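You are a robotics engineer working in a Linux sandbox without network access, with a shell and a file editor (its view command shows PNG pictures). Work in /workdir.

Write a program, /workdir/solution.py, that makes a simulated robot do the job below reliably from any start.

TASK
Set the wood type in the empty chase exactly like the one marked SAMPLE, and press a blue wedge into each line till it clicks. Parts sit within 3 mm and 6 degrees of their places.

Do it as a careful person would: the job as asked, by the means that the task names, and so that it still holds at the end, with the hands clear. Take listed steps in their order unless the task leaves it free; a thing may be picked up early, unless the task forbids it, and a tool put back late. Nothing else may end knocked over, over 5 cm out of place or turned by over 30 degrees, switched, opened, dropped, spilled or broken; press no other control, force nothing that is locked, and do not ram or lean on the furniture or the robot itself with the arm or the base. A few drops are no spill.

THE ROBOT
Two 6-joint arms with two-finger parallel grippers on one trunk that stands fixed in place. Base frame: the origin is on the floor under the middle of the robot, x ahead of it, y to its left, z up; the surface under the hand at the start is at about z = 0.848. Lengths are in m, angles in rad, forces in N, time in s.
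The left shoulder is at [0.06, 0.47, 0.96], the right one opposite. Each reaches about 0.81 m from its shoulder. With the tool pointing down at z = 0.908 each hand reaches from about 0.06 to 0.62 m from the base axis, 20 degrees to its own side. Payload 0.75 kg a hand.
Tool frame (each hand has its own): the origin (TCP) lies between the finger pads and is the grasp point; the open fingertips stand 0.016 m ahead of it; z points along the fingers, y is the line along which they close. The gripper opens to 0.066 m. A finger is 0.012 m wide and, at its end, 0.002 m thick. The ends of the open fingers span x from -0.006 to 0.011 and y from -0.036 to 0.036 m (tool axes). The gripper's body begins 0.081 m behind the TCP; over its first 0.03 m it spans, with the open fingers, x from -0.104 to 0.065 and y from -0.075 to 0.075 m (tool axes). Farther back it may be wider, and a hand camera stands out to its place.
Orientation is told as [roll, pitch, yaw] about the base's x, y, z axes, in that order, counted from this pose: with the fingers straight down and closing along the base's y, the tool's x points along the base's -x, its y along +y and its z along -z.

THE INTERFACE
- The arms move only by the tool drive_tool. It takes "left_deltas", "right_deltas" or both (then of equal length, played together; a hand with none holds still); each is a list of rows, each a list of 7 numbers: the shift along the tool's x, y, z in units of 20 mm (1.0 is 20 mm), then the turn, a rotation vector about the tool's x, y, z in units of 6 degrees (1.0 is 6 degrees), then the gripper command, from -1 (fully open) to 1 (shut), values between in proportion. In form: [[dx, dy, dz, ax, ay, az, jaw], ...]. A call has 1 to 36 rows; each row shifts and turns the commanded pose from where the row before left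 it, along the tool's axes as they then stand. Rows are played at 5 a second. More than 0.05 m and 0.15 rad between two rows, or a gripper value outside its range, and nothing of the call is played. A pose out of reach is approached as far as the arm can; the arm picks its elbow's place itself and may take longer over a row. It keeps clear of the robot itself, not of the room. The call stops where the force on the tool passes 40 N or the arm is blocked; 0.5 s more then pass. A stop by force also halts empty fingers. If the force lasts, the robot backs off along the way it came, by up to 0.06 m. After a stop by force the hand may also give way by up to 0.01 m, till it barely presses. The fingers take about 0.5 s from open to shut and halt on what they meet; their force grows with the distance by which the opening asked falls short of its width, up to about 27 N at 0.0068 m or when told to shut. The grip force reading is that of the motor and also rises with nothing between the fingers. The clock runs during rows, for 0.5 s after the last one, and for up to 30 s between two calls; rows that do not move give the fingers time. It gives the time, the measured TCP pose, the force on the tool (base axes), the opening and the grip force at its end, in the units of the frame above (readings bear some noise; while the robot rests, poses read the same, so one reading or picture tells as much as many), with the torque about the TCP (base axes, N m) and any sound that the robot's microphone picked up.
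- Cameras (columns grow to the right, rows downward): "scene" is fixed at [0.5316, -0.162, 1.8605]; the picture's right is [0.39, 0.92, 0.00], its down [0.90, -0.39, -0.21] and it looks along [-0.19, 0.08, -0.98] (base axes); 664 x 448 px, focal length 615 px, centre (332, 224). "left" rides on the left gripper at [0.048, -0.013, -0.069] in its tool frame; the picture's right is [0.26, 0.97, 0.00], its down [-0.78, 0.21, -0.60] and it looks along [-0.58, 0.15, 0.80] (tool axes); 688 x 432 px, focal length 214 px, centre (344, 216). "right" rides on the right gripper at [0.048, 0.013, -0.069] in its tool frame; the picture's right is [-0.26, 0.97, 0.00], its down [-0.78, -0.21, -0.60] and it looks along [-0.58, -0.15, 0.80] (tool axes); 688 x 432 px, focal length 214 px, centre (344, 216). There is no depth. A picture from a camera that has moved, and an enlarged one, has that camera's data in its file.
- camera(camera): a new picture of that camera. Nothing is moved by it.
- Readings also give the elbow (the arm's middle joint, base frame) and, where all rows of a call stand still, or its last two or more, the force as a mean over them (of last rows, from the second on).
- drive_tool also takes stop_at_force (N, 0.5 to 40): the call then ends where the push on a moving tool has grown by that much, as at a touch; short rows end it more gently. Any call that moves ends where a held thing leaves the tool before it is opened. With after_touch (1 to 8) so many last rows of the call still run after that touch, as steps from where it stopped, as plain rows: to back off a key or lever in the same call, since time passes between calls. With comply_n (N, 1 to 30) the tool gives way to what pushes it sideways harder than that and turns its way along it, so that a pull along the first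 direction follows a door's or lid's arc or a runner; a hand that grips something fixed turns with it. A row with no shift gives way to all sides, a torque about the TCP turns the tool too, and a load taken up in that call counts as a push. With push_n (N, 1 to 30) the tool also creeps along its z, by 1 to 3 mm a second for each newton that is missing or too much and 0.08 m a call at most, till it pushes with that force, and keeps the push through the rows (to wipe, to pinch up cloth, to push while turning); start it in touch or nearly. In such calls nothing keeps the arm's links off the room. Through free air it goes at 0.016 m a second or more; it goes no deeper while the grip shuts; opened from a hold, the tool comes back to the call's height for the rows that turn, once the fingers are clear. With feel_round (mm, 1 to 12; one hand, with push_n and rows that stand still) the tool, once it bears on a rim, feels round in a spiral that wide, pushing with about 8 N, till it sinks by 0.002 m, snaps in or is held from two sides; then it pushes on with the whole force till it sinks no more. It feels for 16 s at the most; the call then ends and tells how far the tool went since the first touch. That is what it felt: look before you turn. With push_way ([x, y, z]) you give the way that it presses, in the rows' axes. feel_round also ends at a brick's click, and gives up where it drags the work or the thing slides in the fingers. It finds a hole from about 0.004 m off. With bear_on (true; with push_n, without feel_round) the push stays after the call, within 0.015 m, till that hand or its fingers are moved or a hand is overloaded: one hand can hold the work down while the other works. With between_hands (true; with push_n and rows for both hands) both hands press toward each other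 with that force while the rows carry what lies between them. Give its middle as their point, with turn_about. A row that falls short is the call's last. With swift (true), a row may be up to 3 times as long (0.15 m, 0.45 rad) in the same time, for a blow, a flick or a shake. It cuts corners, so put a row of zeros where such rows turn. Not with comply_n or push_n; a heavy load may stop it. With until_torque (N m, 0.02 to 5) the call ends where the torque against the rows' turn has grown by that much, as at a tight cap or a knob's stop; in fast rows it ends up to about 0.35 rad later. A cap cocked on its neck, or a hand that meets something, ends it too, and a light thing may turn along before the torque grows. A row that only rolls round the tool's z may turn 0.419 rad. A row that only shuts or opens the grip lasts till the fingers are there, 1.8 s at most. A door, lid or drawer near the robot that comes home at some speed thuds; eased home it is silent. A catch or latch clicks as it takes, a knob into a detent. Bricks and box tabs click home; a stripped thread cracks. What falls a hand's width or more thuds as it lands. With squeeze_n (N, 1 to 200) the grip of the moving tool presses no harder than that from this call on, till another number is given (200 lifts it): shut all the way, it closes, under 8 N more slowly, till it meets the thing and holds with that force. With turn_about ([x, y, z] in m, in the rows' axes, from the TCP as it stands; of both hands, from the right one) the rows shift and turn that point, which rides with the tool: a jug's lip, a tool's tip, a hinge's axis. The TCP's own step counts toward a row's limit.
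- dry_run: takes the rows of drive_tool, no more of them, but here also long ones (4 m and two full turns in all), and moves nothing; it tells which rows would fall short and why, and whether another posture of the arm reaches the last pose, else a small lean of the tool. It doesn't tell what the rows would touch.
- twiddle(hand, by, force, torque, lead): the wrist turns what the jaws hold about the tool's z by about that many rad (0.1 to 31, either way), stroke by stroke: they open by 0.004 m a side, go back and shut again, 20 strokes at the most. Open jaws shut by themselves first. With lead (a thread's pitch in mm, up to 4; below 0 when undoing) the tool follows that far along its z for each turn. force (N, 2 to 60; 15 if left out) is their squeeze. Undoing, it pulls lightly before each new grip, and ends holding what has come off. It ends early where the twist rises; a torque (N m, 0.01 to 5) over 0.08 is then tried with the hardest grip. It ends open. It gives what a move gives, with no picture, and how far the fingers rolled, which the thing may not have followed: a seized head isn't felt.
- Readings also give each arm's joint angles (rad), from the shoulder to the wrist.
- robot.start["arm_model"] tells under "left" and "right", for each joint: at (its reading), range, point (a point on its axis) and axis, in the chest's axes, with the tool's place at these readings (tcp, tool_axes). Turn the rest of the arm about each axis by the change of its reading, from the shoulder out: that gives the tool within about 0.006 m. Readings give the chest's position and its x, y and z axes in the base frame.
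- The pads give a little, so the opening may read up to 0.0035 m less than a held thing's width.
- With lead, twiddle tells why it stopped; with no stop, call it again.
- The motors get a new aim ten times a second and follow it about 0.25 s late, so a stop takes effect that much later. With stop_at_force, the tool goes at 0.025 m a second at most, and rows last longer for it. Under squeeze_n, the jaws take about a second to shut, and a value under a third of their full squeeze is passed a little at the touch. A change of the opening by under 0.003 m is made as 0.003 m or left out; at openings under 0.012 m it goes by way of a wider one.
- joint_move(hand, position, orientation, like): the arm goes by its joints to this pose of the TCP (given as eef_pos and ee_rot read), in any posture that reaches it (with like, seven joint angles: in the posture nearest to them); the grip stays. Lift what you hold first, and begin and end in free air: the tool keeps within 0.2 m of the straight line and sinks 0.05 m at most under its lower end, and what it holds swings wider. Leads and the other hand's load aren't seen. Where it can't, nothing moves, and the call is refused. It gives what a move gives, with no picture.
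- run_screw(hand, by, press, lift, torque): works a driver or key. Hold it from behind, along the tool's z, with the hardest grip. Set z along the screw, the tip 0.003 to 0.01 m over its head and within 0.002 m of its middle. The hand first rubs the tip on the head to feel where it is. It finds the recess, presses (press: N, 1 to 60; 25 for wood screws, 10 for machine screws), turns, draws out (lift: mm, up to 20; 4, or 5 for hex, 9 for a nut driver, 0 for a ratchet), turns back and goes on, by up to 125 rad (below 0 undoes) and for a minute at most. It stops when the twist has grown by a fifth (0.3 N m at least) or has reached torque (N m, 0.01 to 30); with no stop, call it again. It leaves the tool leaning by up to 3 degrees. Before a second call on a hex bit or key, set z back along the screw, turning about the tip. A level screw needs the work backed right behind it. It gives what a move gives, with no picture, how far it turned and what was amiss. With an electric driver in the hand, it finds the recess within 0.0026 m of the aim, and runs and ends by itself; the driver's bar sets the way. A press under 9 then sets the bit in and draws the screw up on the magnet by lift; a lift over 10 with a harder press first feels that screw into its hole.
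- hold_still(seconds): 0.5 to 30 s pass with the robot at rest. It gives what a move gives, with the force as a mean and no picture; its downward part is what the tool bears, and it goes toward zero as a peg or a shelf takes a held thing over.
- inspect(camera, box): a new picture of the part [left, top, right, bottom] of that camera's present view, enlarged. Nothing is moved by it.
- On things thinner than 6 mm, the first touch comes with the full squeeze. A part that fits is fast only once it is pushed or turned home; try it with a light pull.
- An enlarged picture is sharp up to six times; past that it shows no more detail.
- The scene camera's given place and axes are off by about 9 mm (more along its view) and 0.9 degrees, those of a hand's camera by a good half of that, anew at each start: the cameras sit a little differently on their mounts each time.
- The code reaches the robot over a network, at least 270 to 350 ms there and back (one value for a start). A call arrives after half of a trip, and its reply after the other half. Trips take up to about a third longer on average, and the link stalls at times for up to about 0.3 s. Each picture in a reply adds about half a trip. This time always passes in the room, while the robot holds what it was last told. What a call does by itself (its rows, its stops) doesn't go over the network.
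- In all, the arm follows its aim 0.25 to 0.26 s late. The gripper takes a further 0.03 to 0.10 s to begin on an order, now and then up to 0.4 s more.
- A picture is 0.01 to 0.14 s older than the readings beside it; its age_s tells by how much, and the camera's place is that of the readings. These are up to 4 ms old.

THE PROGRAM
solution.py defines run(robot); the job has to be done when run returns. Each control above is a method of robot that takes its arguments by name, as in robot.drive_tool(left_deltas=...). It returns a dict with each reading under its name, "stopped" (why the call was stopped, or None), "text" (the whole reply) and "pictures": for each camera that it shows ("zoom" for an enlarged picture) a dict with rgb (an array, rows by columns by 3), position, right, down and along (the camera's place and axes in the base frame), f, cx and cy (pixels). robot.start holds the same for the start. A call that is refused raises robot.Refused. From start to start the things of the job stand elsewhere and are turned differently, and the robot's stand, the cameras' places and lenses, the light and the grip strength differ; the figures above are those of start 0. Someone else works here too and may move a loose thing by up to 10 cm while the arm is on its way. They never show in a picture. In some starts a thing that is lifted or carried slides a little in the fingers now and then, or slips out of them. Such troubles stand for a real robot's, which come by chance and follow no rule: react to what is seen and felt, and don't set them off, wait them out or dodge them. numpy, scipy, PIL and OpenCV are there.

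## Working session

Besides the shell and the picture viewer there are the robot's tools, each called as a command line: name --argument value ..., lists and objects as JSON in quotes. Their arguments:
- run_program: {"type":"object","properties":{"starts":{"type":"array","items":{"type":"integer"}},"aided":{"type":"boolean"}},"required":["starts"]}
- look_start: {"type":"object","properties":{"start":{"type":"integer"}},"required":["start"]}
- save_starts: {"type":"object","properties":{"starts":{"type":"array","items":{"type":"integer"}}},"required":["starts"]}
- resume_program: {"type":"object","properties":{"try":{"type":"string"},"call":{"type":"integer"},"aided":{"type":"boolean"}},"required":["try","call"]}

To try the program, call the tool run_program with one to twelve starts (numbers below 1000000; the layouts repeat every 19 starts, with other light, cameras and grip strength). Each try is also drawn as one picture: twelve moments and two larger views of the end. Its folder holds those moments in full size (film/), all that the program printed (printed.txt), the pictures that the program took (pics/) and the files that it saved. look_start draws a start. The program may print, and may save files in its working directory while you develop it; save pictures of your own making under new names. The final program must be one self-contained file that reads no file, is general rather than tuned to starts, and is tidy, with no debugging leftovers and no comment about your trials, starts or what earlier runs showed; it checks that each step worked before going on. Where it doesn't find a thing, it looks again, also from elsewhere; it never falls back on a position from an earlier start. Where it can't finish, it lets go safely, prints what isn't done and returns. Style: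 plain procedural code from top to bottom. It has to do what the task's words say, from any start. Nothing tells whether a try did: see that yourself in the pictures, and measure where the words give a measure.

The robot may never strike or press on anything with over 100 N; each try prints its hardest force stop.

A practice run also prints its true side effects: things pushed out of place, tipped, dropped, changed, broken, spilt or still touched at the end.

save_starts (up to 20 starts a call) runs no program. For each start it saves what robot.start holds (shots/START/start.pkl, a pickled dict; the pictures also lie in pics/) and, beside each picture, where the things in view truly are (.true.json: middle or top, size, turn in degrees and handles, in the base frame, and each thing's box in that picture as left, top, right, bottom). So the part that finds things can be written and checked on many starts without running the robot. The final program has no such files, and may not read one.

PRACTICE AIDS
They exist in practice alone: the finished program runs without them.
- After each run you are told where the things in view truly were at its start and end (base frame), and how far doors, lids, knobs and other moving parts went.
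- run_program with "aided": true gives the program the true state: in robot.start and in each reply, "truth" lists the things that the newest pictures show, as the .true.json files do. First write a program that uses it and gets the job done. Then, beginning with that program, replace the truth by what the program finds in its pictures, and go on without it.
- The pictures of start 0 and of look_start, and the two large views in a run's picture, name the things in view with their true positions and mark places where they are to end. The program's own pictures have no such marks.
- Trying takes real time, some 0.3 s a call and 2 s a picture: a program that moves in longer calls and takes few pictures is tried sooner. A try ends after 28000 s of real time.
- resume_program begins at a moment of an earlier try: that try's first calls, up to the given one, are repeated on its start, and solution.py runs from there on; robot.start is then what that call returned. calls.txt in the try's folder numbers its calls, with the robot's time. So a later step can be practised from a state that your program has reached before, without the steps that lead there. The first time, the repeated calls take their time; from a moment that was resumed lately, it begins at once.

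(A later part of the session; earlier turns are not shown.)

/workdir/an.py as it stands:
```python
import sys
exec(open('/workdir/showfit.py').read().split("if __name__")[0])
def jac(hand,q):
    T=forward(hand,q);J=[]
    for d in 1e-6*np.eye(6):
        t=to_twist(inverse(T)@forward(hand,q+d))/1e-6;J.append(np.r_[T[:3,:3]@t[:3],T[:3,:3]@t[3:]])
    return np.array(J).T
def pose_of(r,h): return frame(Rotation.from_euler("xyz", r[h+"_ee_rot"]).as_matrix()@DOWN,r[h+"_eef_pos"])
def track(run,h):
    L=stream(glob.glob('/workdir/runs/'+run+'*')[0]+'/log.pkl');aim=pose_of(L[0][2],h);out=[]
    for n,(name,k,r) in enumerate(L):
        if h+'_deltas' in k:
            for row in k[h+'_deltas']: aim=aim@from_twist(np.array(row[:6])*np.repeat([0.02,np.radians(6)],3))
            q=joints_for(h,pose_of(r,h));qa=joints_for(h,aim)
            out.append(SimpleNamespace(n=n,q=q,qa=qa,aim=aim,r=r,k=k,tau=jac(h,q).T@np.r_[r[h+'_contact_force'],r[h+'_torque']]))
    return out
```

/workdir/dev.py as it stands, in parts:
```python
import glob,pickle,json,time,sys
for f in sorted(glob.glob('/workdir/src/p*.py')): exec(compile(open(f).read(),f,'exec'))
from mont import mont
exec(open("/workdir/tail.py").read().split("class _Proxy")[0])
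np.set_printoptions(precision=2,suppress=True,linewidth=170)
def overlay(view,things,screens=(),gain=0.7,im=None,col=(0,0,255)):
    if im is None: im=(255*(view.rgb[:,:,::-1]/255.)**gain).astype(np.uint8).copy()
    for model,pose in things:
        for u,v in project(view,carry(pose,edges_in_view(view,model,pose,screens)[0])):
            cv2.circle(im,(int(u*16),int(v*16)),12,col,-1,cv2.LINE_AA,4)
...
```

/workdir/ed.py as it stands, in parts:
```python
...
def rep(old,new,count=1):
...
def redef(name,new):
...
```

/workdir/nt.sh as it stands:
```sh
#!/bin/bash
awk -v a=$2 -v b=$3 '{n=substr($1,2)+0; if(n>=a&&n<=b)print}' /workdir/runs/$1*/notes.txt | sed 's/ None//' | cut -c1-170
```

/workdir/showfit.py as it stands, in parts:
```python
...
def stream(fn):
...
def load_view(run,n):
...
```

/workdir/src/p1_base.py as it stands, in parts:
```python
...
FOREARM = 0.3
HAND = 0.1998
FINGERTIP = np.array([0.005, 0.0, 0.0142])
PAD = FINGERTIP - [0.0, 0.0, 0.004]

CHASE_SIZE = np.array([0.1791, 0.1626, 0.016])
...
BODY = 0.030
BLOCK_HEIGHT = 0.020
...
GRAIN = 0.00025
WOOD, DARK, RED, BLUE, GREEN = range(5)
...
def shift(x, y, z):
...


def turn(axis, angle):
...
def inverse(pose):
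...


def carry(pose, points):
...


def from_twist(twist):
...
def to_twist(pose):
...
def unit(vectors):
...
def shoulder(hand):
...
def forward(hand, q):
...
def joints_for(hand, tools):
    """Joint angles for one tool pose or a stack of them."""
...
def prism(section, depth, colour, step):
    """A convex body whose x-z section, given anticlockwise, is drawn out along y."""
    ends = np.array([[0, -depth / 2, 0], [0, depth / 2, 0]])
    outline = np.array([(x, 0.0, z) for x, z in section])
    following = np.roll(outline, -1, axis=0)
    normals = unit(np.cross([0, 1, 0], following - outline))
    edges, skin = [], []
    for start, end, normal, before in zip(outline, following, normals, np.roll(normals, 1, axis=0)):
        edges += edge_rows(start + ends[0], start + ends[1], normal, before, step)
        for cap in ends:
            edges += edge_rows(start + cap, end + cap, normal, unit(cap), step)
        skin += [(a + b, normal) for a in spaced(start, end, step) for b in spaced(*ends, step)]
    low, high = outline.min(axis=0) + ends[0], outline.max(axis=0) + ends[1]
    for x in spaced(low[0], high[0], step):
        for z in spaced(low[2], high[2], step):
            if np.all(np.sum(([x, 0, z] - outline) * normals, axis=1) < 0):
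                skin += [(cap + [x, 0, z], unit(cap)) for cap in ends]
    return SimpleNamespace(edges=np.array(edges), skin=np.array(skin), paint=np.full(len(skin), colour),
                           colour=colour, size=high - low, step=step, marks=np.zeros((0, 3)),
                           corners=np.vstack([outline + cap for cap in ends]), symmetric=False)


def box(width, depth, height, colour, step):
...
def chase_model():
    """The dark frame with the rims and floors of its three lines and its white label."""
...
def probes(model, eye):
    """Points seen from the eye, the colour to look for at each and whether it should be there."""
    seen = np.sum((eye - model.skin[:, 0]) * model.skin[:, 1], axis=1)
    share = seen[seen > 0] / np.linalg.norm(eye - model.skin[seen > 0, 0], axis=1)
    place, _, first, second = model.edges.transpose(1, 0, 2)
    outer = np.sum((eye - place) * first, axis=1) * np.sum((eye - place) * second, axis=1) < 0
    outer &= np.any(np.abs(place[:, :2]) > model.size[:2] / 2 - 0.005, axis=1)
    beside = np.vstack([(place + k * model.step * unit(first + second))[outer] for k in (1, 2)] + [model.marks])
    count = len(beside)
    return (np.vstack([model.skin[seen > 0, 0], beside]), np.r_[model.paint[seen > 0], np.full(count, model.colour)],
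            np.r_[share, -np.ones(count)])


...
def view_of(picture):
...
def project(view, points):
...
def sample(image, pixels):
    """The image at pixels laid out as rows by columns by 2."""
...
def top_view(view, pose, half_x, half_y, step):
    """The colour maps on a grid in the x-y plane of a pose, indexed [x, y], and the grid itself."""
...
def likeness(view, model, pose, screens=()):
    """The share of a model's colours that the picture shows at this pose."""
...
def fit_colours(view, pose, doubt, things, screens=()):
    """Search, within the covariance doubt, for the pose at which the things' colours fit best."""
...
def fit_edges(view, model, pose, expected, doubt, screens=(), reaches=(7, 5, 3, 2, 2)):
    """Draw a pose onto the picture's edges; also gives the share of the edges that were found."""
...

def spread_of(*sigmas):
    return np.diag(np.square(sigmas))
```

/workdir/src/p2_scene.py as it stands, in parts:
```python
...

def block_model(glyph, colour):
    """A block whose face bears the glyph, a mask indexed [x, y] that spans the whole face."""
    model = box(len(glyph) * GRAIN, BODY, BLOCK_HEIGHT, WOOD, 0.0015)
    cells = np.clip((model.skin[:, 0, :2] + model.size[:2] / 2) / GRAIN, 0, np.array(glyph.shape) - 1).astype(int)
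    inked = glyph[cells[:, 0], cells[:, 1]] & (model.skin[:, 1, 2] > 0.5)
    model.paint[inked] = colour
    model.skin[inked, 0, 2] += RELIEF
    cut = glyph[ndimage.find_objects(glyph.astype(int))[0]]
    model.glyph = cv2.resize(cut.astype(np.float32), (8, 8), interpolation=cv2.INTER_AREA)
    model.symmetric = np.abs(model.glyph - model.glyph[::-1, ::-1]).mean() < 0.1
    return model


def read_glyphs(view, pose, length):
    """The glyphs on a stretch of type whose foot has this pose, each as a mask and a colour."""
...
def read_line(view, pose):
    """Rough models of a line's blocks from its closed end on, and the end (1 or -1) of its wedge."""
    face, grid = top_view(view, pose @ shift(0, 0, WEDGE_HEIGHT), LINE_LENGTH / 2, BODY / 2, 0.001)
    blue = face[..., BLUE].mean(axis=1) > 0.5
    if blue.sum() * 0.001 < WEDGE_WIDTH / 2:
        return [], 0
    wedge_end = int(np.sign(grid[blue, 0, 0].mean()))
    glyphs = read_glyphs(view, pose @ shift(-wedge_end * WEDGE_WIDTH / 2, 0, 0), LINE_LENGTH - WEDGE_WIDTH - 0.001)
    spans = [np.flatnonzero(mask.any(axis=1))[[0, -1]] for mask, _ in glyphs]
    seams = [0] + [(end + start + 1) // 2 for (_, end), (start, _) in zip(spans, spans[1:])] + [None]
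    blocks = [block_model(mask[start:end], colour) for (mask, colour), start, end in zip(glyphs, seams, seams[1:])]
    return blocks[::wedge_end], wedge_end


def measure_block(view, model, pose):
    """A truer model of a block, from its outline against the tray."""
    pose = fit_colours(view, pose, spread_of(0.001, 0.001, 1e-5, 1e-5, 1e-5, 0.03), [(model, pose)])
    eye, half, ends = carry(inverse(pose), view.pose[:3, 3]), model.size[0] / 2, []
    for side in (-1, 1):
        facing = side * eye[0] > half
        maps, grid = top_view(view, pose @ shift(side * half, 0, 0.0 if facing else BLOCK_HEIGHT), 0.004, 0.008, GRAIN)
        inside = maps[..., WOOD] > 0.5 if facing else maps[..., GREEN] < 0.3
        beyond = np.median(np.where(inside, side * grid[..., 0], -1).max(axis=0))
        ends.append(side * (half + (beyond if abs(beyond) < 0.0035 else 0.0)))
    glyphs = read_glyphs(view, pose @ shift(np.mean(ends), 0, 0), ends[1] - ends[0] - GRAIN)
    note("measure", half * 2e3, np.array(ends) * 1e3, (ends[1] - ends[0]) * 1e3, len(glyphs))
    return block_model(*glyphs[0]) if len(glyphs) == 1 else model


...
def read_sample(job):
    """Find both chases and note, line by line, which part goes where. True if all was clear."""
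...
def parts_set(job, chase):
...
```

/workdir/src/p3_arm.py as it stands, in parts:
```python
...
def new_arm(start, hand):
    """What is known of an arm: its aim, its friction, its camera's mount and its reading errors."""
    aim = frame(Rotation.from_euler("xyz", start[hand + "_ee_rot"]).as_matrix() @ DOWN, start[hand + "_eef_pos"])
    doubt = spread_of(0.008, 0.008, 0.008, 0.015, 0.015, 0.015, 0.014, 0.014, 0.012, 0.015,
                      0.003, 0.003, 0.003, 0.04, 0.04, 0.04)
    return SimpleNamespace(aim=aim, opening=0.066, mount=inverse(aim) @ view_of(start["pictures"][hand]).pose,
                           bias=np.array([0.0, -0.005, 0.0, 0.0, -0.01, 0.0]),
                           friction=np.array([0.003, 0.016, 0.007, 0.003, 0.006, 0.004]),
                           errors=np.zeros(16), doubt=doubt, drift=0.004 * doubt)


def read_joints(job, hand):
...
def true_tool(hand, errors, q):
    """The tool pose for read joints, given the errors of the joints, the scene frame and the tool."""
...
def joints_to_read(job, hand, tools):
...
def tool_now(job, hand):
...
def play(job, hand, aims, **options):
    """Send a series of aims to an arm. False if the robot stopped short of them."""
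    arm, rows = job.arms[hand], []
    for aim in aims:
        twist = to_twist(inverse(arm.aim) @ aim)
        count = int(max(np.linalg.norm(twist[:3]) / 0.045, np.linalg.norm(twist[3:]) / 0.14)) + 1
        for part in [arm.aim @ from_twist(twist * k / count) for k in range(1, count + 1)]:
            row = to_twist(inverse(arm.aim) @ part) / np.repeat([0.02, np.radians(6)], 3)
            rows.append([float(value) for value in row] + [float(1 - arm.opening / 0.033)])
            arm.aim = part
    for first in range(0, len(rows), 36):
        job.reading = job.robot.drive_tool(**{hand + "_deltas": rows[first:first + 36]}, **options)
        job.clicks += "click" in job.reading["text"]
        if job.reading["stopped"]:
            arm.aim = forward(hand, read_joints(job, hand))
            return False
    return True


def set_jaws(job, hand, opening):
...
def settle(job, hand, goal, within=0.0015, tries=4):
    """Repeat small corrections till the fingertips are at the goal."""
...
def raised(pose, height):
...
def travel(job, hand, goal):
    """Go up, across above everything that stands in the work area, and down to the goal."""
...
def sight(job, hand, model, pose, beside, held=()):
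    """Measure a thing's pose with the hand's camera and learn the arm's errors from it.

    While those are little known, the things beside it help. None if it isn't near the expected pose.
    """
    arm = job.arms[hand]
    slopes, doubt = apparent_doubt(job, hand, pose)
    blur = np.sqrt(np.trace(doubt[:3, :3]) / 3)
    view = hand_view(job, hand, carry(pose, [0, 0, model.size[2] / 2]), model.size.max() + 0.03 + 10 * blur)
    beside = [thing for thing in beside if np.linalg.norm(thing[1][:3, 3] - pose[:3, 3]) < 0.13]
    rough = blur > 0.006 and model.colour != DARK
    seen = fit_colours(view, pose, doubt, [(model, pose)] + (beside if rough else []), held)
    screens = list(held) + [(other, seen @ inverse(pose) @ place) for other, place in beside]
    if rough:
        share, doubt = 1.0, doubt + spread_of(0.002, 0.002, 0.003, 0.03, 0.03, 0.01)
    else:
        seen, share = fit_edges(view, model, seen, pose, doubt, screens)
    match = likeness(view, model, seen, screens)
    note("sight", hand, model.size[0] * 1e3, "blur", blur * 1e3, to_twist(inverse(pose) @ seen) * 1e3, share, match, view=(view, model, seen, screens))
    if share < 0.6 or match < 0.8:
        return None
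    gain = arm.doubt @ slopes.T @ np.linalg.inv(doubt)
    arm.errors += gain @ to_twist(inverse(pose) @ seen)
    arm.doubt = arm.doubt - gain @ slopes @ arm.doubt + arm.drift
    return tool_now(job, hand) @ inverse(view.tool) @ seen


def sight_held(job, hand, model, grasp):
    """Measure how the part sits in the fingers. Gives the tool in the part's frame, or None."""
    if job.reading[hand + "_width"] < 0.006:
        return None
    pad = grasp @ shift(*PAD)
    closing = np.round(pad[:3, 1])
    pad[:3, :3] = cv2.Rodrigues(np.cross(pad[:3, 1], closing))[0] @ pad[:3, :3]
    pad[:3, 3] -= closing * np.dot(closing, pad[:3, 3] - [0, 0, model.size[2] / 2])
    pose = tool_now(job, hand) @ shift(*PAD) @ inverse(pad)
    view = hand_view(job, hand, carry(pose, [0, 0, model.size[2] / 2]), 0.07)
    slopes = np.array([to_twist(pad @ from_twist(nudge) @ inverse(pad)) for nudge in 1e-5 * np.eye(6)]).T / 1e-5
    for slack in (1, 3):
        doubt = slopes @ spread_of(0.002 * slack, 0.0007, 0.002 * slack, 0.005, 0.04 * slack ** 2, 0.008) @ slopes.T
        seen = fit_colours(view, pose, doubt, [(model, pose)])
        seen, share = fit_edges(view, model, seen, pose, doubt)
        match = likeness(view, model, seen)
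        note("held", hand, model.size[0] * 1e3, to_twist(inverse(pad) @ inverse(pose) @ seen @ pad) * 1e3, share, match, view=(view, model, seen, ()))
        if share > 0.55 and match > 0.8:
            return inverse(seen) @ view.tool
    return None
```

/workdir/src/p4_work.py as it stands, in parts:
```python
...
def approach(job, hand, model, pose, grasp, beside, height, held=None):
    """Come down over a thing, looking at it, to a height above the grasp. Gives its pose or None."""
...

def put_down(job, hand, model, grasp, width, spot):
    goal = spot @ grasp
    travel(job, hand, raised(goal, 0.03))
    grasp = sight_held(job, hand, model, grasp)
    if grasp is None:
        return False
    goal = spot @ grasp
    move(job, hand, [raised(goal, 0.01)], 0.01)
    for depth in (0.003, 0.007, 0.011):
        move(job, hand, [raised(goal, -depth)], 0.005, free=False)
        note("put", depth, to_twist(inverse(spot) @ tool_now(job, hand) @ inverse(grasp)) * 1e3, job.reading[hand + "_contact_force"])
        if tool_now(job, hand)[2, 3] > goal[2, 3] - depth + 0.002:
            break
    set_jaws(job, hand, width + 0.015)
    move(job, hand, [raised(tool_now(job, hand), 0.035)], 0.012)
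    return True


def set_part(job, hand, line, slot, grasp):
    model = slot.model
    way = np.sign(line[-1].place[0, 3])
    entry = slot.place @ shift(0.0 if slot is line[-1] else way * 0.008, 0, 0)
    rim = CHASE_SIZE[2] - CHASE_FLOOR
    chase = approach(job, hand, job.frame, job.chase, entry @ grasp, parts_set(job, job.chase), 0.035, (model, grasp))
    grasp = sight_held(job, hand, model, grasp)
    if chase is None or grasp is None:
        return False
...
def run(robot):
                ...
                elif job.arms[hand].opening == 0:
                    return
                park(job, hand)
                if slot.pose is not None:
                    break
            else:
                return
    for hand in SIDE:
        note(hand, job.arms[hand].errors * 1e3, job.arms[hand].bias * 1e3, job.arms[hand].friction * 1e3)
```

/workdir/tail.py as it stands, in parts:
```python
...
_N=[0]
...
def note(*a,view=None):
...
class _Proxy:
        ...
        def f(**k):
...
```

```bash
cd /workdir && ./nt.sh 009_start10 345 367; python3 showfit.py 009_start10 355 356 362 366 409 509; cat > a12.py <<'EOF'
exec(open('an.py').read())
o=track('009_start10','right')
for a,b in zip(o,o[1:]):
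    if 66<b.n<80 or 350<b.n<364 or 488<b.n<500: print(b.n,len(b.k['right_deltas']),'dq',((b.q-a.q)*1e3).round().astype(int),'lead',((b.qa-b.q)*1e3).round().astype(int),b.r['right_contact_force'],b.r['right_torque'])
EOF
python3 a12.py
```

```text
#346 sight right 13.25 blur 2.12 [1.2 0.2 -0.1 -1.6 -22.0 8.2] 0.97 0.95
#350 at grasp True [1.1 0.1 -1.2 -1.4 6.6 4.8]
#351 shut 28.90 30.00 25.30
#353 held right 13.25 [-0.7 -0.3 1.1 0.4 8.8 -2.8] 0.92 0.94
#355 sight right 179.10 blur 2.07 [0.2 -0.2 0.1 1.9 -0.2 -5.7] 0.93 1.00
#356 held right 13.25 [-1.6 -0.2 2.2 1.4 32.4 -2.9] 0.85 0.88
#359 hover [-8.9 -3.3 15.1 -102.2 2.3 1.3] (-3.20 -2.90 2.90)
#360 in [-9.7 4.2 6.4 9.5 13.4 -2.8] (12.30 6.80 3.20)
#361 slid [1.4 1.7 6.1 13.0 8.1 3.5] (11.70 9.70 0.90)
#362 held right 13.25 [1.7 -0.3 -2.1 0.7 -33.0 -2.4] 0.99 0.82
#363 open [2.4 2.4 6.2 13.0 8.1 -0.5] (9.10 6.20 -2.20)
#365 sight right 179.10 blur 2.06 [0.0 -0.2 0.2 -0.6 0.7 -0.3] 0.92 1.00
#366 sight right 13.25 blur 2.05 [1.1 1.8 0.4 3.3 4.4 -59.9] 0.75 0.74
67 2 dq [ 0  4  6 -2 -3  1] lead [ -1 -42  17  -1 -13   7] [13.0, 24.7, -1.1] [-0.23, 0.22, 0.03]
68 2 dq [  0  -8  17  -3 -16   3] lead [ -1 -34   0   1   3   4] [12.3, 24.4, -0.3] [-0.29, 0.23, 0.06]
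69 4 dq [   0   -4 -141  -11  145   29] lead [ -1 -50  19   4 -14  -2] [-2.3, -2.7, -7.5] [0.3, -0.07, -0.03]
71 16 dq [-689 -565  986  141 -206 -821] lead [ -1   9   1 -12   3   9] [-1.6, 0.2, 2.4] [-0.05, -0.22, -0.02]
74 4 dq [-16  77 -47  48  55 -10] lead [-2  5 -7 -8  0  4] [-12.8, -5.5, -1.6] [-0.01, -0.33, -0.1]
75 16 dq [  15  -38   98  -10 -156  -28] lead [  5 -31  11 -16 -18   8] [10.8, 4.5, -1.3] [-0.13, 0.36, 0.11]
76 6 dq [-26 -22  23   5  -5 -31] lead [ -1 -26   6 -18  -7  10] [8.4, 5.0, -3.1] [0.13, -0.03, -0.01]
78 2 dq [-2  0  0 -3  1 -1] lead [  0 -26   6 -15  -8  11] [6.3, 2.5, -3.6] [0.09, -0.23, -0.16]
79 4 dq [  7 -47 -49 -17  81  42] lead [  8 -25 -17 -19  12  18] [-1.5, -1.3, -8.4] [0.14, -0.31, -0.1]
351 2 dq [ 0  0 -1 -1  1 -6] lead [ 4 10  4 -5 -4  7] [2.6, 2.1, 4.3] [-0.2, 0.09, 0.05]
352 4 dq [  1 -26 -65 -12 103  24] lead [  3 -31 -18  -4  11   4] [-0.8, -1.7, -7.5] [0.25, -0.17, -0.03]
354 9 dq [-293 -396  646  101 -207 -364] lead [ -1   3  -4 -11   3   8] [6.1, 5.9, 3.2] [-0.23, 0.22, 0.12]
357 3 dq [ -9  70 -70  15  92  11] lead [ -3  11 -13  -7   6   5] [-11.0, -5.9, -0.8] [-0.01, -0.18, -0.01]
358 2 dq [-2  4  0  3 -2 -8] lead [ -3  10   1 -10  -1  10] [0.4, 0.5, 3.3] [-0.21, 0.28, 0.11]
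359 2 dq [0 4 0 0 0 4] lead [ -2   7   1 -12  -1  10] [-3.2, -2.9, 2.9] [0.12, -0.12, -0.06]
360 15 dq [  22  -33   83  -46 -154   13] lead [  9 -19  13 -16  -7  14] [12.3, 6.8, 3.2] [-0.11, 0.25, 0.0]
361 6 dq [-15 -24  37  -2  -9 -23] lead [ -5 -18   5  -9   1   7] [11.7, 9.7, 0.9] [-0.12, 0.21, 0.07]
363 2 dq [-3 -1  1  0  0  1] lead [ -3 -18   5  -9   1   6] [9.1, 6.2, -2.2] [0.09, -0.26, -0.07]
491 4 dq [-25  63 -54  55  70 -23] lead [ -1   8 -11  -6   2   4] [-11.9, -9.2, -1.4] [0.11, -0.3, -0.08]
492 2 dq [-3  1  5  1 -6  0] lead [  2   9   4 -11  -2   8] [-1.0, 0.6, 3.1] [0.11, -0.05, 0.0]
493 2 dq [ 3  0  1 -4 -1 -1] lead [ 5  9  3 -9 -1 10] [3.3, 2.6, 4.5] [-0.22, 0.16, 0.07]
494 15 dq [  28  -19   89  -54 -150   14] lead [  5 -26   7 -10  -6  11] [12.6, 10.7, -1.8] [-0.16, 0.22, 0.06]
495 3 dq [  0  -1   5   2 -11   0] lead [ 5 15  7 -7 -6 11] [2.5, -2.1, 12.6] [-0.27, 0.25, 0.08]
496 5 dq [-1 -1  3  1 -6 -4] lead [  5  24   9  -6 -13   3] [3.6, 0.3, 17.7] [-0.34, 0.34, 0.11]
497 6 dq [ -1  -5  10   6 -15  -6] lead [  6  37   5  -9 -11   4] [0.9, -4.3, 21.4] [-0.28, 0.42, 0.23]
498 8 dq [ 0  0  2  1 -5 -7] lead [  6  45   7 -10 -19   8] [-8.7, -11.0, 22.8] [-0.11, 0.43, 0.15]
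499 11 dq [ -2  -3  10  13 -22  -8] lead [  8  65   8 -15 -23   6] [-9.4, -12.8, 30.9] [-0.35, 0.57, 0.22]
```

View /workdir/v/f.png

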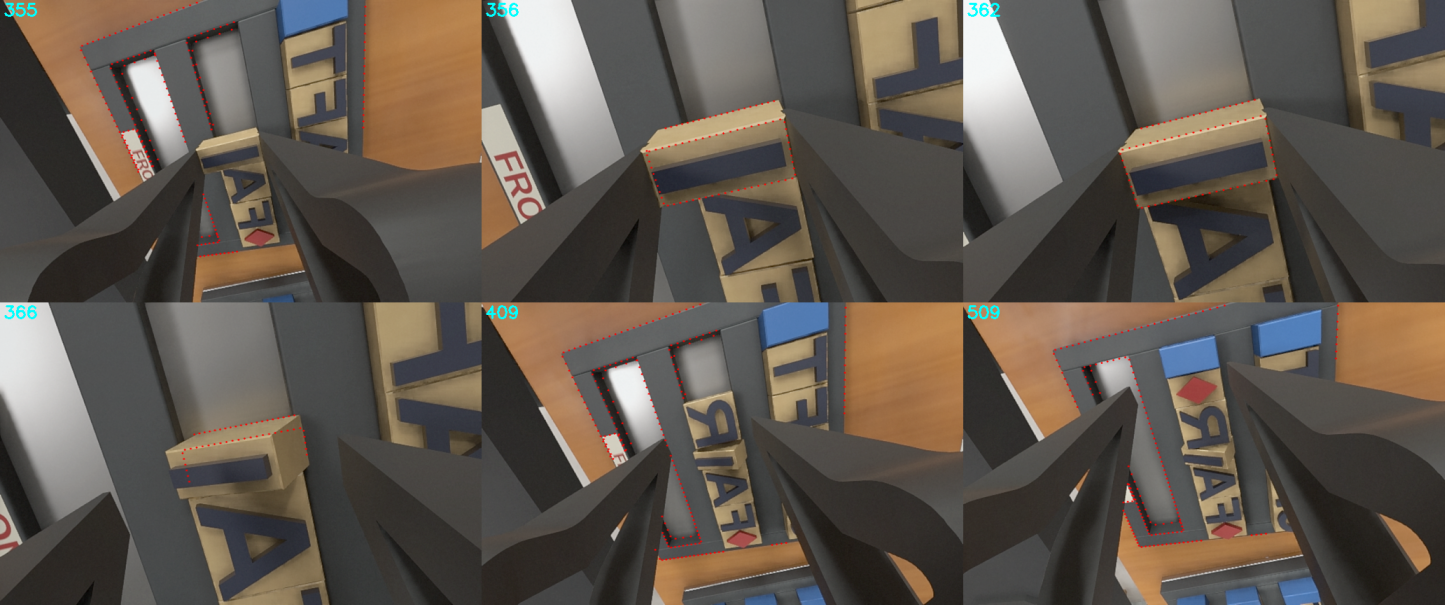

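```bash
cd /workdir && cat plot.py; cat > a13.py <<'EOF'
exec(open('an.py').read())
im=np.full((4*260,6*230,3),255,np.uint8)
for row,(run,h) in enumerate((('009_start0','right'),('009_start10','right'),('009_start0','left'),('009_start10','left'))):
    o=[x for x in track(run,h) if x.n<490]
    for j in range(6):
        cv2.line(im,(j*230,row*260+110),(j*230+220,row*260+110),(0,0,0))
        for t in (-40,-20,20): cv2.line(im,(j*230,int(row*260+110-t*2.5)),(j*230+220,int(row*260+110-t*2.5)),(200,200,200))
        for a,b in zip(o,o[1:]):
            dq=b.q[j]-a.q[j]
            rows=b.k[h+'_deltas']
            aim=b.aim;qs=[joints_for(h,aim)]
            for r in rows[::-1]:
                aim=aim@inverse(from_twist(np.array(r[:6])*np.repeat([0.02,np.radians(6)],3)));qs.append(joints_for(h,aim))
            d=-np.diff(np.array(qs)[:,j]);d=d[np.abs(d)>1e-4]
            if abs(dq)<0.004 or not len(d) or np.any(np.sign(d)!=np.sign(dq)): continue
            r=np.linalg.norm((forward(h,b.q)[:3,3]-HAND*.6*forward(h,b.q)[:3,2]-shoulder(h))[:2])
            col=((0,0,255) if dq>0.03 else (0,170,255)) if dq>0 else ((255,0,0) if dq<-0.03 else (200,200,0))
            cv2.circle(im,(int(j*230+(r-0.2)/0.5*220),int(row*260+110-(b.qa-b.q)[j]*2500)),2,col,-1)
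cv2.imwrite('v/f.png',im)
EOF
python3 a13.py
```

```text
import numpy as np, cv2
COL=[(200,0,0),(0,140,0),(0,0,220),(0,150,200),(200,0,200),(120,120,0),(0,0,0)]
def panel(series,title='',w=440,h=300,line=True):
    im=np.full((h,w,3),255,np.uint8)
    X=np.concatenate([np.asarray(s[0],float) for s in series]);Y=np.concatenate([np.asarray(s[1],float) for s in series])
    x0,x1,y0,y1=X.min(),X.max()+1e-9,Y.min(),Y.max()+1e-9
    f=lambda x,y:(int(50+(x-x0)/(x1-x0)*(w-60)),int(h-22-(y-y0)/(y1-y0)*(h-42)))
    for t in np.linspace(0,1,5):
        x=x0+t*(x1-x0);y=y0+t*(y1-y0)
        cv2.line(im,f(x,y0),f(x,y1),(225,)*3);cv2.line(im,f(x0,y),f(x1,y),(225,)*3)
        cv2.putText(im,'%.3g'%x,(f(x,y0)[0]-14,h-6),0,0.35,(0,0,0));cv2.putText(im,'%.3g'%y,(2,f(x0,y)[1]+3),0,0.35,(0,0,0))
    for k,s in enumerate(series):
        P=[f(x,y) for x,y in zip(*s)]
        for p in P: cv2.circle(im,p,2,COL[k%7],-1)
        if line: cv2.polylines(im,[np.array(P)],False,COL[k%7],1,cv2.LINE_AA)
    cv2.putText(im,title,(60,14),0,0.45,(0,0,0))
    return im
```

View /workdir/v/f.png

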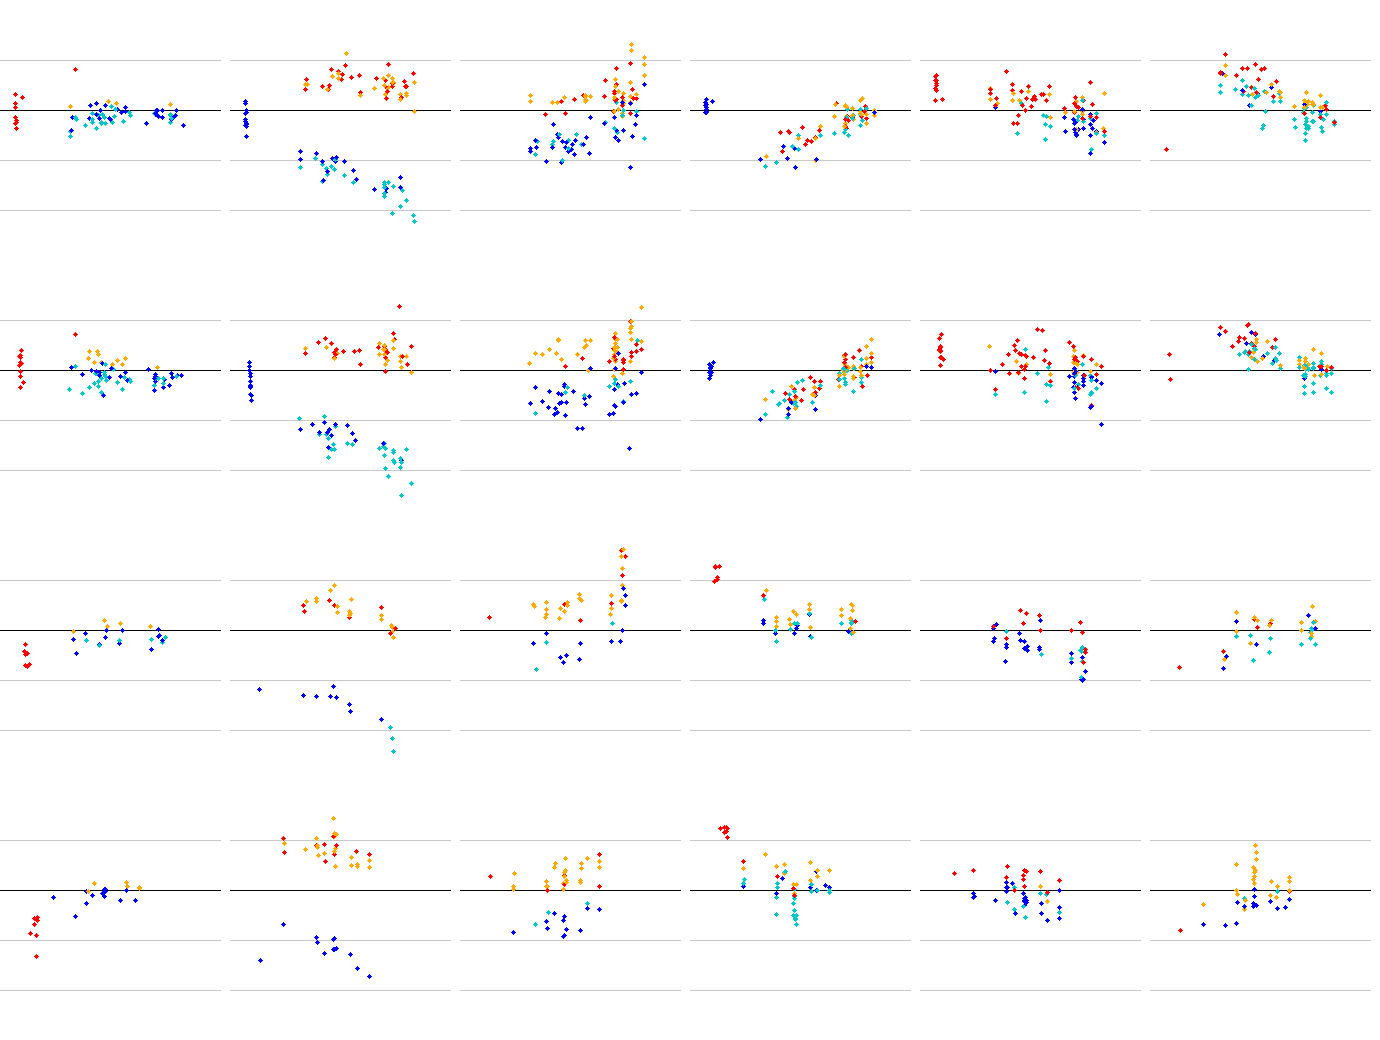

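```bash
cd /workdir && cat > a14.py <<'EOF'
exec(open('an.py').read())
import re
for run,h in (('009_start0','right'),('009_start10','right'),('009_start0','left'),('009_start10','left')):
    o=[x for x in track(run,h) if x.n<490]
    skip={int(l.split()[0][1:]) for l in open('runs/'+run+'/notes.txt') if l.split()[1] in('in','slid','press','put','relaxed')}
    S=[]
    for a,b in zip(o,o[1:]):
        if b.n in skip or b.n+1 in skip and 'relax' in '': continue
        aim=b.aim;qs=[joints_for(h,aim)]
        for r in b.k[h+'_deltas'][::-1]:
            aim=aim@inverse(from_twist(np.array(r[:6])*np.repeat([0.02,np.radians(6)],3)));qs.append(joints_for(h,aim))
        D=-np.diff(np.array(qs),axis=0)
        way=np.array([np.sign(next((x for x in D[:,j] if abs(x)>1e-3),0)) for j in range(6)])
        way*=np.abs(b.q-a.q)>0.002
        if way.any(): S.append((b.q,way,b.qa-b.q,np.linalg.norm((b.aim[:3,3]-shoulder(h))[:2]),D))
    def feats(q,way,r,kind):
        d=q-S[0][0]
        if kind==0: return np.array([[0.008,w*0.004] for w in way])
        if kind==1: return np.array([[0.008,0.05*(r-.5),w*0.004,w*0.02*(r-.5)] for w in way])
        if kind==2: return np.array([[0.008,0.05*(r-.5),w*0.004,w*0.02*(r-.5),*(0.008*d)] for w in way])
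    for kind,qn in ((0,0.1),(1,0),(2,0),(2,0.003),(2,0.02)):
        n=feats(S[0][0],S[0][1],.5,kind).shape[1];W=np.zeros((6,n));P=np.array([np.eye(n)]*6);E=[];C=[]
        for q,way,lead,r,D in S:
            F=feats(q,way,r,kind);e=(lead-way*[.003,.016,.007,.003,.004,.004]-(F*W).sum(1))*np.abs(way);E.append(e);C.append((jac(h,q)@e)[:3])
            for j in range(6):
                if way[j]:
                    g=P[j]@F[j]/(F[j]@P[j]@F[j]+0.004**2);W[j]+=g*e[j];P[j]-=np.outer(g,F[j]@P[j]);P[j][0,0]+=qn
        print(run,h,kind,qn,len(S),1.48*np.array([np.median(np.abs(x[x!=0])) for x in np.array(E).T])*1e3,1.48*np.median(np.abs(C),0)*1e3)
EOF
python3 a14.py
```

```text
009_start0 right 0 0.1 156 [ 3.33 10.54  6.81  6.3   5.71  7.05] [0.91 0.88 3.22]
009_start0 right 1 0 156 [3.36 4.55 5.   5.53 5.15 6.5 ] [0.93 0.99 1.35]
009_start0 right 2 0 156 [3.03 4.07 5.05 3.81 5.26 5.13] [0.85 0.9  1.36]
009_start0 right 2 0.003 156 [2.76 3.91 5.   4.06 5.21 4.92] [0.74 0.78 1.32]
009_start0 right 2 0.02 156 [3.24 4.16 5.37 3.9  4.89 5.12] [0.8  0.72 1.37]
009_start10 right 0 0.1 158 [2.38 8.94 6.93 6.79 4.99 5.57] [0.86 0.92 3.02]
009_start10 right 1 0 158 [2.01 4.89 6.63 5.72 5.54 5.19] [0.74 0.96 1.73]
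009_start10 right 2 0 158 [2.66 4.55 6.46 3.64 5.29 4.48] [0.82 0.85 1.63]
009_start10 right 2 0.003 158 [2.68 4.59 5.76 3.59 5.15 4.05] [0.78 0.86 1.62]
009_start10 right 2 0.02 158 [2.73 4.61 6.25 3.73 4.85 4.43] [0.75 0.93 1.62]
009_start0 left 0 0.1 64 [5.6  4.66 8.75 6.6  7.36 7.4 ] [1.36 1.54 2.84]
009_start0 left 1 0 64 [3.09 4.42 7.81 4.95 5.   5.73] [1.58 1.3  1.99]
009_start0 left 2 0 64 [2.85 3.42 7.22 3.33 5.83 5.43] [1.4  1.21 1.68]
009_start0 left 2 0.003 64 [2.78 2.97 6.45 3.09 6.68 5.62] [1.26 1.18 1.63]
009_start0 left 2 0.02 64 [2.99 2.56 6.87 3.51 6.66 5.62] [1.28 1.05 1.32]
009_start10 left 0 0.1 61 [9.3  4.49 4.65 6.65 5.36 7.35] [1.04 1.26 1.99]
009_start10 left 1 0 61 [5.41 4.35 4.67 5.86 4.76 4.57] [0.88 1.09 1.6 ]
009_start10 left 2 0 61 [2.9  3.51 4.75 3.3  4.82 4.34] [0.77 0.78 1.31]
009_start10 left 2 0.003 61 [2.58 3.62 4.92 3.17 4.92 4.  ] [0.77 0.81 1.4 ]
009_start10 left 2 0.02 61 [2.36 4.35 4.27 3.16 5.19 3.73] [0.78 0.92 1.38]
```

```bash
cd /workdir && cat > a15.py <<'EOF'
exec(open('an.py').read())
for run,h,N in (('009_start0','right',497),('009_start10','right',500),('009_start0','left',490)):
    o=[x for x in track(run,h) if x.n<N]
    A=[];B=[];A2=[];B2=[]
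    for a,b in zip(o,o[1:]):
        if np.abs(a.q-b.q).max()>0.25 or b.q[2]<1.1: continue
        J=jac(h,b.q);dl=(b.qa-b.q)-(a.qa-a.q)
        A.append(-np.linalg.pinv(J[:3].T)*dl);B.append(np.subtract(b.r[h+'_contact_force'],a.r[h+'_contact_force']))
        A2.append(-np.linalg.inv(J.T)[:3]*dl)
    for M in (A,A2):
        M=np.vstack(M);y=np.hstack(B);k=np.linalg.lstsq(M,y,rcond=None)[0];print(run,h,k,(y-M@k).std(),y.std())
EOF
python3 a15.py
```

```text
009_start0 right [ 104.4   129.    327.57 -133.5    87.41    0.  ] 6.46924465752115 8.58008850318954
009_start0 right [ 78.81 126.99 107.51 -16.45  54.41 -14.6 ] 5.760476697496972 8.58008850318954
009_start10 right [ 90.71 135.39 401.55  52.81 183.91   0.  ] 5.530350887760338 8.482984085444924
009_start10 right [ 91.2  124.04 136.93 -29.27   2.   -27.93] 4.9826455848254465 8.482984085444924
009_start0 left [162.57 133.01 434.61 127.65 343.97   0.  ] 2.6502765551207292 5.195294362781419
009_start0 left [ 137.88  114.59  204.76 -222.41 -100.94  -13.83] 3.346261219039135 5.195294362781419
```

```bash
cd /workdir && cat >> an.py <<'EOF'
class Fake:
    """scene camera replayed from the stored pictures of one stretch of calls without motion"""
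    def __init__(s,run,n=None):
        run=glob.glob('/workdir/runs/'+run)[0];L=stream(run+'/log.pkl')
        sc=[k for k,r in enumerate(L) if r[1].get('camera')=='scene']
        n=sc[0] if n is None else min(sc,key=lambda k:abs(k-n))
        while n-1 in sc: n-=1
        ks=[]
        while n in sc: ks.append(n);n+=1
        s.views=sorted([load_view(run,k) for k in ks],key=lambda v:v.f)
        s.start=L[0][2];s.p=s.start['pictures']['scene'];s.p['rgb']=cv2.imread(run+'/pics/000_scene.png')[:,:,::-1];s.last=[]
    def inspect(s,camera,box):
        _N[0]+=1
        H,W=s.p['rgb'].shape[:2];z=W/(box[2]-box[0]);p=dict(s.p);p['f']*=z;p['cx']=(p['cx']-box[0])*z;p['cy']=(p['cy']-box[1])*z
        im=np.zeros((H,W,3),np.uint8)
        for v in sorted(s.views,key=lambda v:min(v.f,p['f']*0.97)-1e-3*v.f):
            k=p['f']/v.f;M=np.array([[k,0,p['cx']-.5-k*v.centre[0]],[0,k,p['cy']-.5-k*v.centre[1]]])
            src=v.rgb if k>0.8 else cv2.GaussianBlur(v.rgb,(0,0),0.5/k)
            m=cv2.warpAffine(np.ones(v.rgb.shape[:2],np.float32),M,(W,H))>0.99
            im[m]=cv2.warpAffine(src,M,(W,H),flags=cv2.INTER_CUBIC,borderMode=cv2.BORDER_REPLICATE)[m]
        p['rgb']=im;s.last.append(p);return {'pictures':{'zoom':p,'scene':p}}
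    def camera(s,camera): return s.inspect(camera,[0,0,*s.p['rgb'].shape[1::-1]])
EOF
python3 showfit.py 009_start4 23
```

```text
(no output)
```

View /workdir/v/f.png

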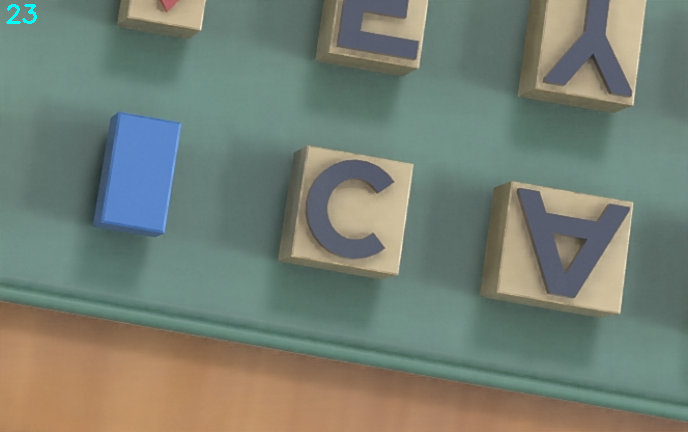

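```bash
cd /workdir && cat > e4.py <<'EOF'
from ed import *
redef('measure_block','''
def measure_block(view, model, pose):
    """A truer model of a block, from its outline against the green tray."""
    pose = fit_colours(view, pose, spread_of(0.001, 0.001, 1e-5, 1e-5, 1e-5, 0.03), [(model, pose)])
    eye, half, ends = carry(inverse(pose), view.pose[:3, 3]), model.size[0] / 2, []
    for side in (-1, 1):
        edge = pose @ shift(side * half, 0, 0.0 if side * eye[0] > half else BLOCK_HEIGHT)
        grid = top_view(view, edge, 0.004, 0.006, GRAIN / 2)[1]
        red, green, _ = sample(view.tones, project(view, carry(edge, grid))).mean(axis=1).T
        ends.append(side * half + grid[np.argmax(side * np.gradient(np.maximum(green / red, 0.98))), 0, 0])
    glyphs = read_glyphs(view, pose @ shift(np.mean(ends), 0, 0), ends[1] - ends[0])
    note("measure", half * 2e3, np.array(ends) * 1e3, (ends[1] - ends[0]) * 1e3, len(glyphs))
    return block_model(*glyphs[0], 0.0) if len(glyphs) == 1 else model
''')
rep('''def block_model(glyph, colour):
    """A block whose face bears the glyph, a mask indexed [x, y] that spans the whole face."""
    model = box(len(glyph) * GRAIN, BODY, BLOCK_HEIGHT, WOOD, 0.0015)
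''','''def block_model(glyph, colour, slack):
    """A block whose face bears the glyph, a mask indexed [x, y] that spans the face to within slack."""
    model = box(len(glyph) * GRAIN, BODY, BLOCK_HEIGHT, WOOD, 0.0015)
    model.slack = slack
''')
rep("block_model(mask[start:end], colour) for (mask, colour), start, end in zip(glyphs, seams, seams[1:])]","block_model(mask[start:end], colour, 0.003)\n              for (mask, colour), start, end in zip(glyphs, seams, seams[1:])]")
rep("symmetric=False)","symmetric=False, slack=0.0)")
rep("""    beside = np.vstack([(place + k * model.step * unit(first + second))[outer] for k in (1, 2)] + [model.marks])
""","""    beside = [(place + (model.slack + k * model.step) * unit(first + second))[outer] for k in (1, 2)]
    beside = np.vstack(beside + [model.marks])
""")
rep('''def spread_of(*sigmas):''','''def locate(view, model, starts, doubt, screens=()):
    """The best edge fit from several starting poses, the first being the expected one.

    Gives the pose with the shares of its edges and of its colours that the picture shows.
    """
    fits = []
    for start in starts:
        pose, share = fit_edges(view, model, start, starts[0], doubt, screens, (11, 7, 5, 3, 2, 2))
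        fits.append((pose, share, likeness(view, model, pose, screens)))
    return max(fits, key=lambda fit: fit[1] + 2 * fit[2])


def spread_of(*sigmas):''')
rep('''        share, doubt = 1.0, doubt + spread_of(0.002, 0.002, 0.003, 0.03, 0.03, 0.01)
    else:
        seen, share = fit_edges(view, model, seen, pose, doubt, screens)
    match = likeness(view, model, seen, screens)
''','''        share, match = 1.0, likeness(view, model, seen, screens)
        doubt = doubt + spread_of(0.002, 0.002, 0.003, 0.03, 0.03, 0.01)
    else:
        seen, share, match = locate(view, model, [pose, seen], doubt, screens)
''')
rep('''        seen = fit_colours(view, pose, doubt, [(model, pose)])
        seen, share = fit_edges(view, model, seen, pose, doubt)
        match = likeness(view, model, seen)
''','''        seen, share, match = locate(view, model, [pose, fit_colours(view, pose, doubt, [(model, pose)])], doubt)
''')
rep("0.002 * slack, 0.0007, 0.002 * slack","0.002 * slack, 0.0004, 0.002 * slack")
rep('''                           bias=np.array([0.0, -0.005, 0.0, 0.0, -0.01, 0.0]),
                           friction=np.array([0.003, 0.016, 0.007, 0.003, 0.006, 0.004]),
''','''                           lag=np.zeros((6, 10)), lag_doubt=np.tile(np.eye(10), (6, 1, 1)),
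''')
rep("HAND = 0.1998\n","HAND = 0.1998\nFRICTION = np.array([0.003, 0.017, 0.007, 0.003, 0.004, 0.004])\nSTIFFNESS = np.array([100.0, 135.0, 200.0, 80.0, 80.0, 10.0])\n")
rep('''job.clicks += "click" in job.reading["text"]''','''job.clicks += "click" in job.reading["text"] or "snap" in job.reading["text"]''')
redef('move','''
def lag_of(job, hand, q, way):
    """How far each joint stays behind its aim when it goes that way, and the terms this is learnt from."""
    reach = np.linalg.norm((forward(hand, q)[:3, 3] - shoulder(hand))[:2]) - 0.5
    posture = 0.008 * (q - [0.0, 0.5, 1.3, 0.0, 1.1, 0.0])
    terms = np.array([[0.008, 0.05 * reach, 0.004 * sign, 0.02 * sign * reach, *posture] for sign in way])
    return way * FRICTION + np.sum(terms * job.arms[hand].lag, axis=1), terms


def learn_lag(arm, terms, way, short):
    for j in np.flatnonzero(way):
        spread = arm.lag_doubt[j] @ terms[j]
        gain = spread / (terms[j] @ spread + 0.004 ** 2)
        arm.lag[j] += gain * np.clip(short[j], -0.02, 0.02)
        arm.lag_doubt[j] -= np.outer(gain, spread)
        arm.lag_doubt[j, 0, 0] += 0.02


def move(job, hand, goals, step=0.03, press=None):
    """Go through tool poses on straight lines, leading each joint by its lag.

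    A move that may touch something is given press, the force with which it is to bear down.
    After any other, what is left over corrects the lag.
    """
    arm, q = job.arms[hand], read_joints(job, hand)
    aim = np.clip(joints_for(hand, arm.aim), *np.sort([q + lag_of(job, hand, q, np.full(6, sign))[0] for sign in (-1, 1)], axis=0))
    way, start, aims = np.zeros(6), tool_now(job, hand), []
    for goal in goals:
        first, last = joints_to_read(job, hand, start), joints_to_read(job, hand, goal)
        levers = np.array([forward(hand, last)[2, 3] - forward(hand, last + nudge)[2, 3] for nudge in 1e-5 * np.eye(6)]) / 1e-5
        count = int(max(np.linalg.norm(goal[:3, 3] - start[:3, 3]) / step, np.abs(last - first).max() / (4 * max(step, 0.008)))) + 1
        for share in np.arange(1, count + 1) / count:
            tool = true_tool(hand, arm.errors, first + share * (last - first))
            tool[:3, 3] = start[:3, 3] + share * (goal[:3, 3] - start[:3, 3])
            target = joints_to_read(job, hand, tool) + (press or 0.0) * levers / STIFFNESS
            moving = np.abs(target - q) > 0.001
            way[moving], q[moving] = np.sign(target - q)[moving], target[moving]
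            aim[way != 0] = (q + lag_of(job, hand, q, way)[0])[way != 0]
            aim[2] = max(aim[2], 0.42)
            aims.append(forward(hand, aim))
        start = goal
    arrived = play(job, hand, aims + aims[-1:])
    if press is None and arrived and q[2] > 0.45:
        learn_lag(arm, lag_of(job, hand, q, way)[1], way, q - read_joints(job, hand))
    return arrived
''')
redef('put_down','''
def put_down(job, hand, model, grasp, width, spot):
    goal = spot @ grasp
    travel(job, hand, raised(goal, 0.03))
    grasp = sight_held(job, hand, model, grasp)
    if grasp is None:
        return False
    goal = spot @ grasp
    move(job, hand, [raised(goal, 0.008)], 0.01)
    for depth in (0.003, 0.007, 0.011):
        move(job, hand, [raised(goal, -depth)], 0.005, press=0.0)
        note("put", depth * 1e3, to_twist(inverse(spot) @ tool_now(job, hand) @ inverse(grasp)) * 1e3, job.reading[hand + "_contact_force"])
        if tool_now(job, hand)[2, 3] > goal[2, 3] - depth + 0.002:
            break
    set_jaws(job, hand, width + 0.015)
    move(job, hand, [raised(tool_now(job, hand), 0.035)], 0.012)
    job.loose.insert(0, (model, spot))
    return True
''')
redef('set_part','''
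def seat(job, hand, model, grasp, place, way):
    """Tip the held part in against one wall of its line, level it, close it up and lower it."""
    wall = np.sign(carry(inverse(place), shoulder(hand))[1])
    edge = shift(0, wall * BODY / 2, 0)

    def at(along, across, height, roll=0.0):
        return place @ shift(way * along, wall * across, height) @ edge @ turn("x", -wall * roll) @ inverse(edge) @ grasp

    def offset(tag):
        twist = to_twist(inverse(place) @ tool_now(job, hand) @ inverse(grasp))
        note(tag, twist * 1e3 * [way, wall, 1, 1, 1, 1], job.reading[hand + "_contact_force"])
        return twist[:3] * [way, wall, 1]

    entry = 0.0 if model.colour == BLUE else 0.008
    move(job, hand, [at(0.008, -0.003, 0.014, 0.14)], 0.008)
    settle(job, hand, at(entry, -0.003, 0.014, 0.14))
    offset("hover")
    move(job, hand, [at(entry, -0.003, 0.002, 0.14)], 0.003, press=0.0)
    offset("dip")
    move(job, hand, [at(entry, -0.002, 0.001, 0.14), at(entry, 0.002, 0.001, 0.13)], 0.002, press=0.0)
    offset("wall")
    move(job, hand, [at(entry, 0.002, 0.001, 0.1), at(entry, 0.0005, 0.001)], 0.002, press=0.0)
    _, across, height = offset("level")
    if height > 0.006 or abs(across) > 0.003:
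        return False
    if model.colour == BLUE:
        clicks = job.clicks
        for force in (4, 8, 12, 16, 20, 25, 30):
            ok = move(job, hand, [at(0.0005, 0.0, 0.0)], 0.003, press=force)
            offset("press%d" % force)
            if job.clicks > clicks or not ok:
                break
        move(job, hand, [tool_now(job, hand)], press=0.0)
        offset("relaxed")
        return True
    move(job, hand, [at(-0.003, 0.0, 0.0015), at(-0.002, 0.0, -0.002)], 0.003, press=0.0)
    offset("slid")
    return True


def set_part(job, hand, line, slot, grasp):
    model = slot.model
    way = np.sign(line[-1].place[0, 3])
    entry = slot.place @ shift(way * 0.008, 0, 0)
    for _ in range(3):
        chase = approach(job, hand, job.frame, job.chase, entry @ grasp, parts_set(job, job.chase), 0.035, (model, grasp))
        grasp = sight_held(job, hand, model, grasp)
        if chase is None or grasp is None:
            return False
        if seat(job, hand, model, grasp, chase @ slot.place, way):
            break
        note("RETRY")
        move(job, hand, [raised(tool_now(job, hand), 0.03)], 0.008)
    else:
        return False
    set_jaws(job, hand, 0.042)
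    move(job, hand, [raised(chase @ slot.place @ grasp, 0.035)], 0.012)
    slot.pose = slot.place
    chase = sight(job, hand, job.frame, chase, parts_set(job, chase))
    if chase is not None:
        seen = sight(job, hand, model, chase @ slot.place, [p for p in parts_set(job, chase)][:-1])
        if seen is not None:
            note("RESULT", to_twist(inverse(chase @ slot.place) @ seen) * 1e3)
    return True
''')
rep(", job.arms[hand].bias * 1e3, job.arms[hand].friction * 1e3","")
EOF
python3 e4.py && cat > t4.py <<'EOF'
exec(open('an.py').read())
for run in sys.argv[1:]:
    robot=Fake(run);_note=note;note=lambda *a,**k:_note(*a) if a[0] not in('measure','texts') else 0
    job = SimpleNamespace(robot=robot, reading=robot.start, clicks=0, frame=chase_model(), table=0.85,loose=[], upright=None, lines=[],scene_pose=view_of(robot.start["pictures"]["scene"]).pose)
    print(run,read_sample(job),len(job.loose),np.array([k.size[0]*1e3 for k in job.kinds[1:]])-[27,29,31,23,24,19,13,28,26,25]);note=_note
EOF
python3 t4.py 009_start0 009_start4 009_start10
```

```text
009_start0 True 19 [ 0.25 -0.25  0.25  0.25  0.25  0.25  0.75  0.25  0.75  0.25]
#26 doubtful 31.25 [437.3 244.5] 0.85 0.64
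#26 doubtful 31.25 [377.0 139.8] 0.82 0.72
009_start4 True 19 [0.75 0.25 0.25 0.75 0.25 0.25 1.25 1.25 1.25 0.25]
009_start10 True 19 [ 0.25 -0.25  0.25  0.25  0.25  0.25  0.25  2.25  0.25  0.25]
```

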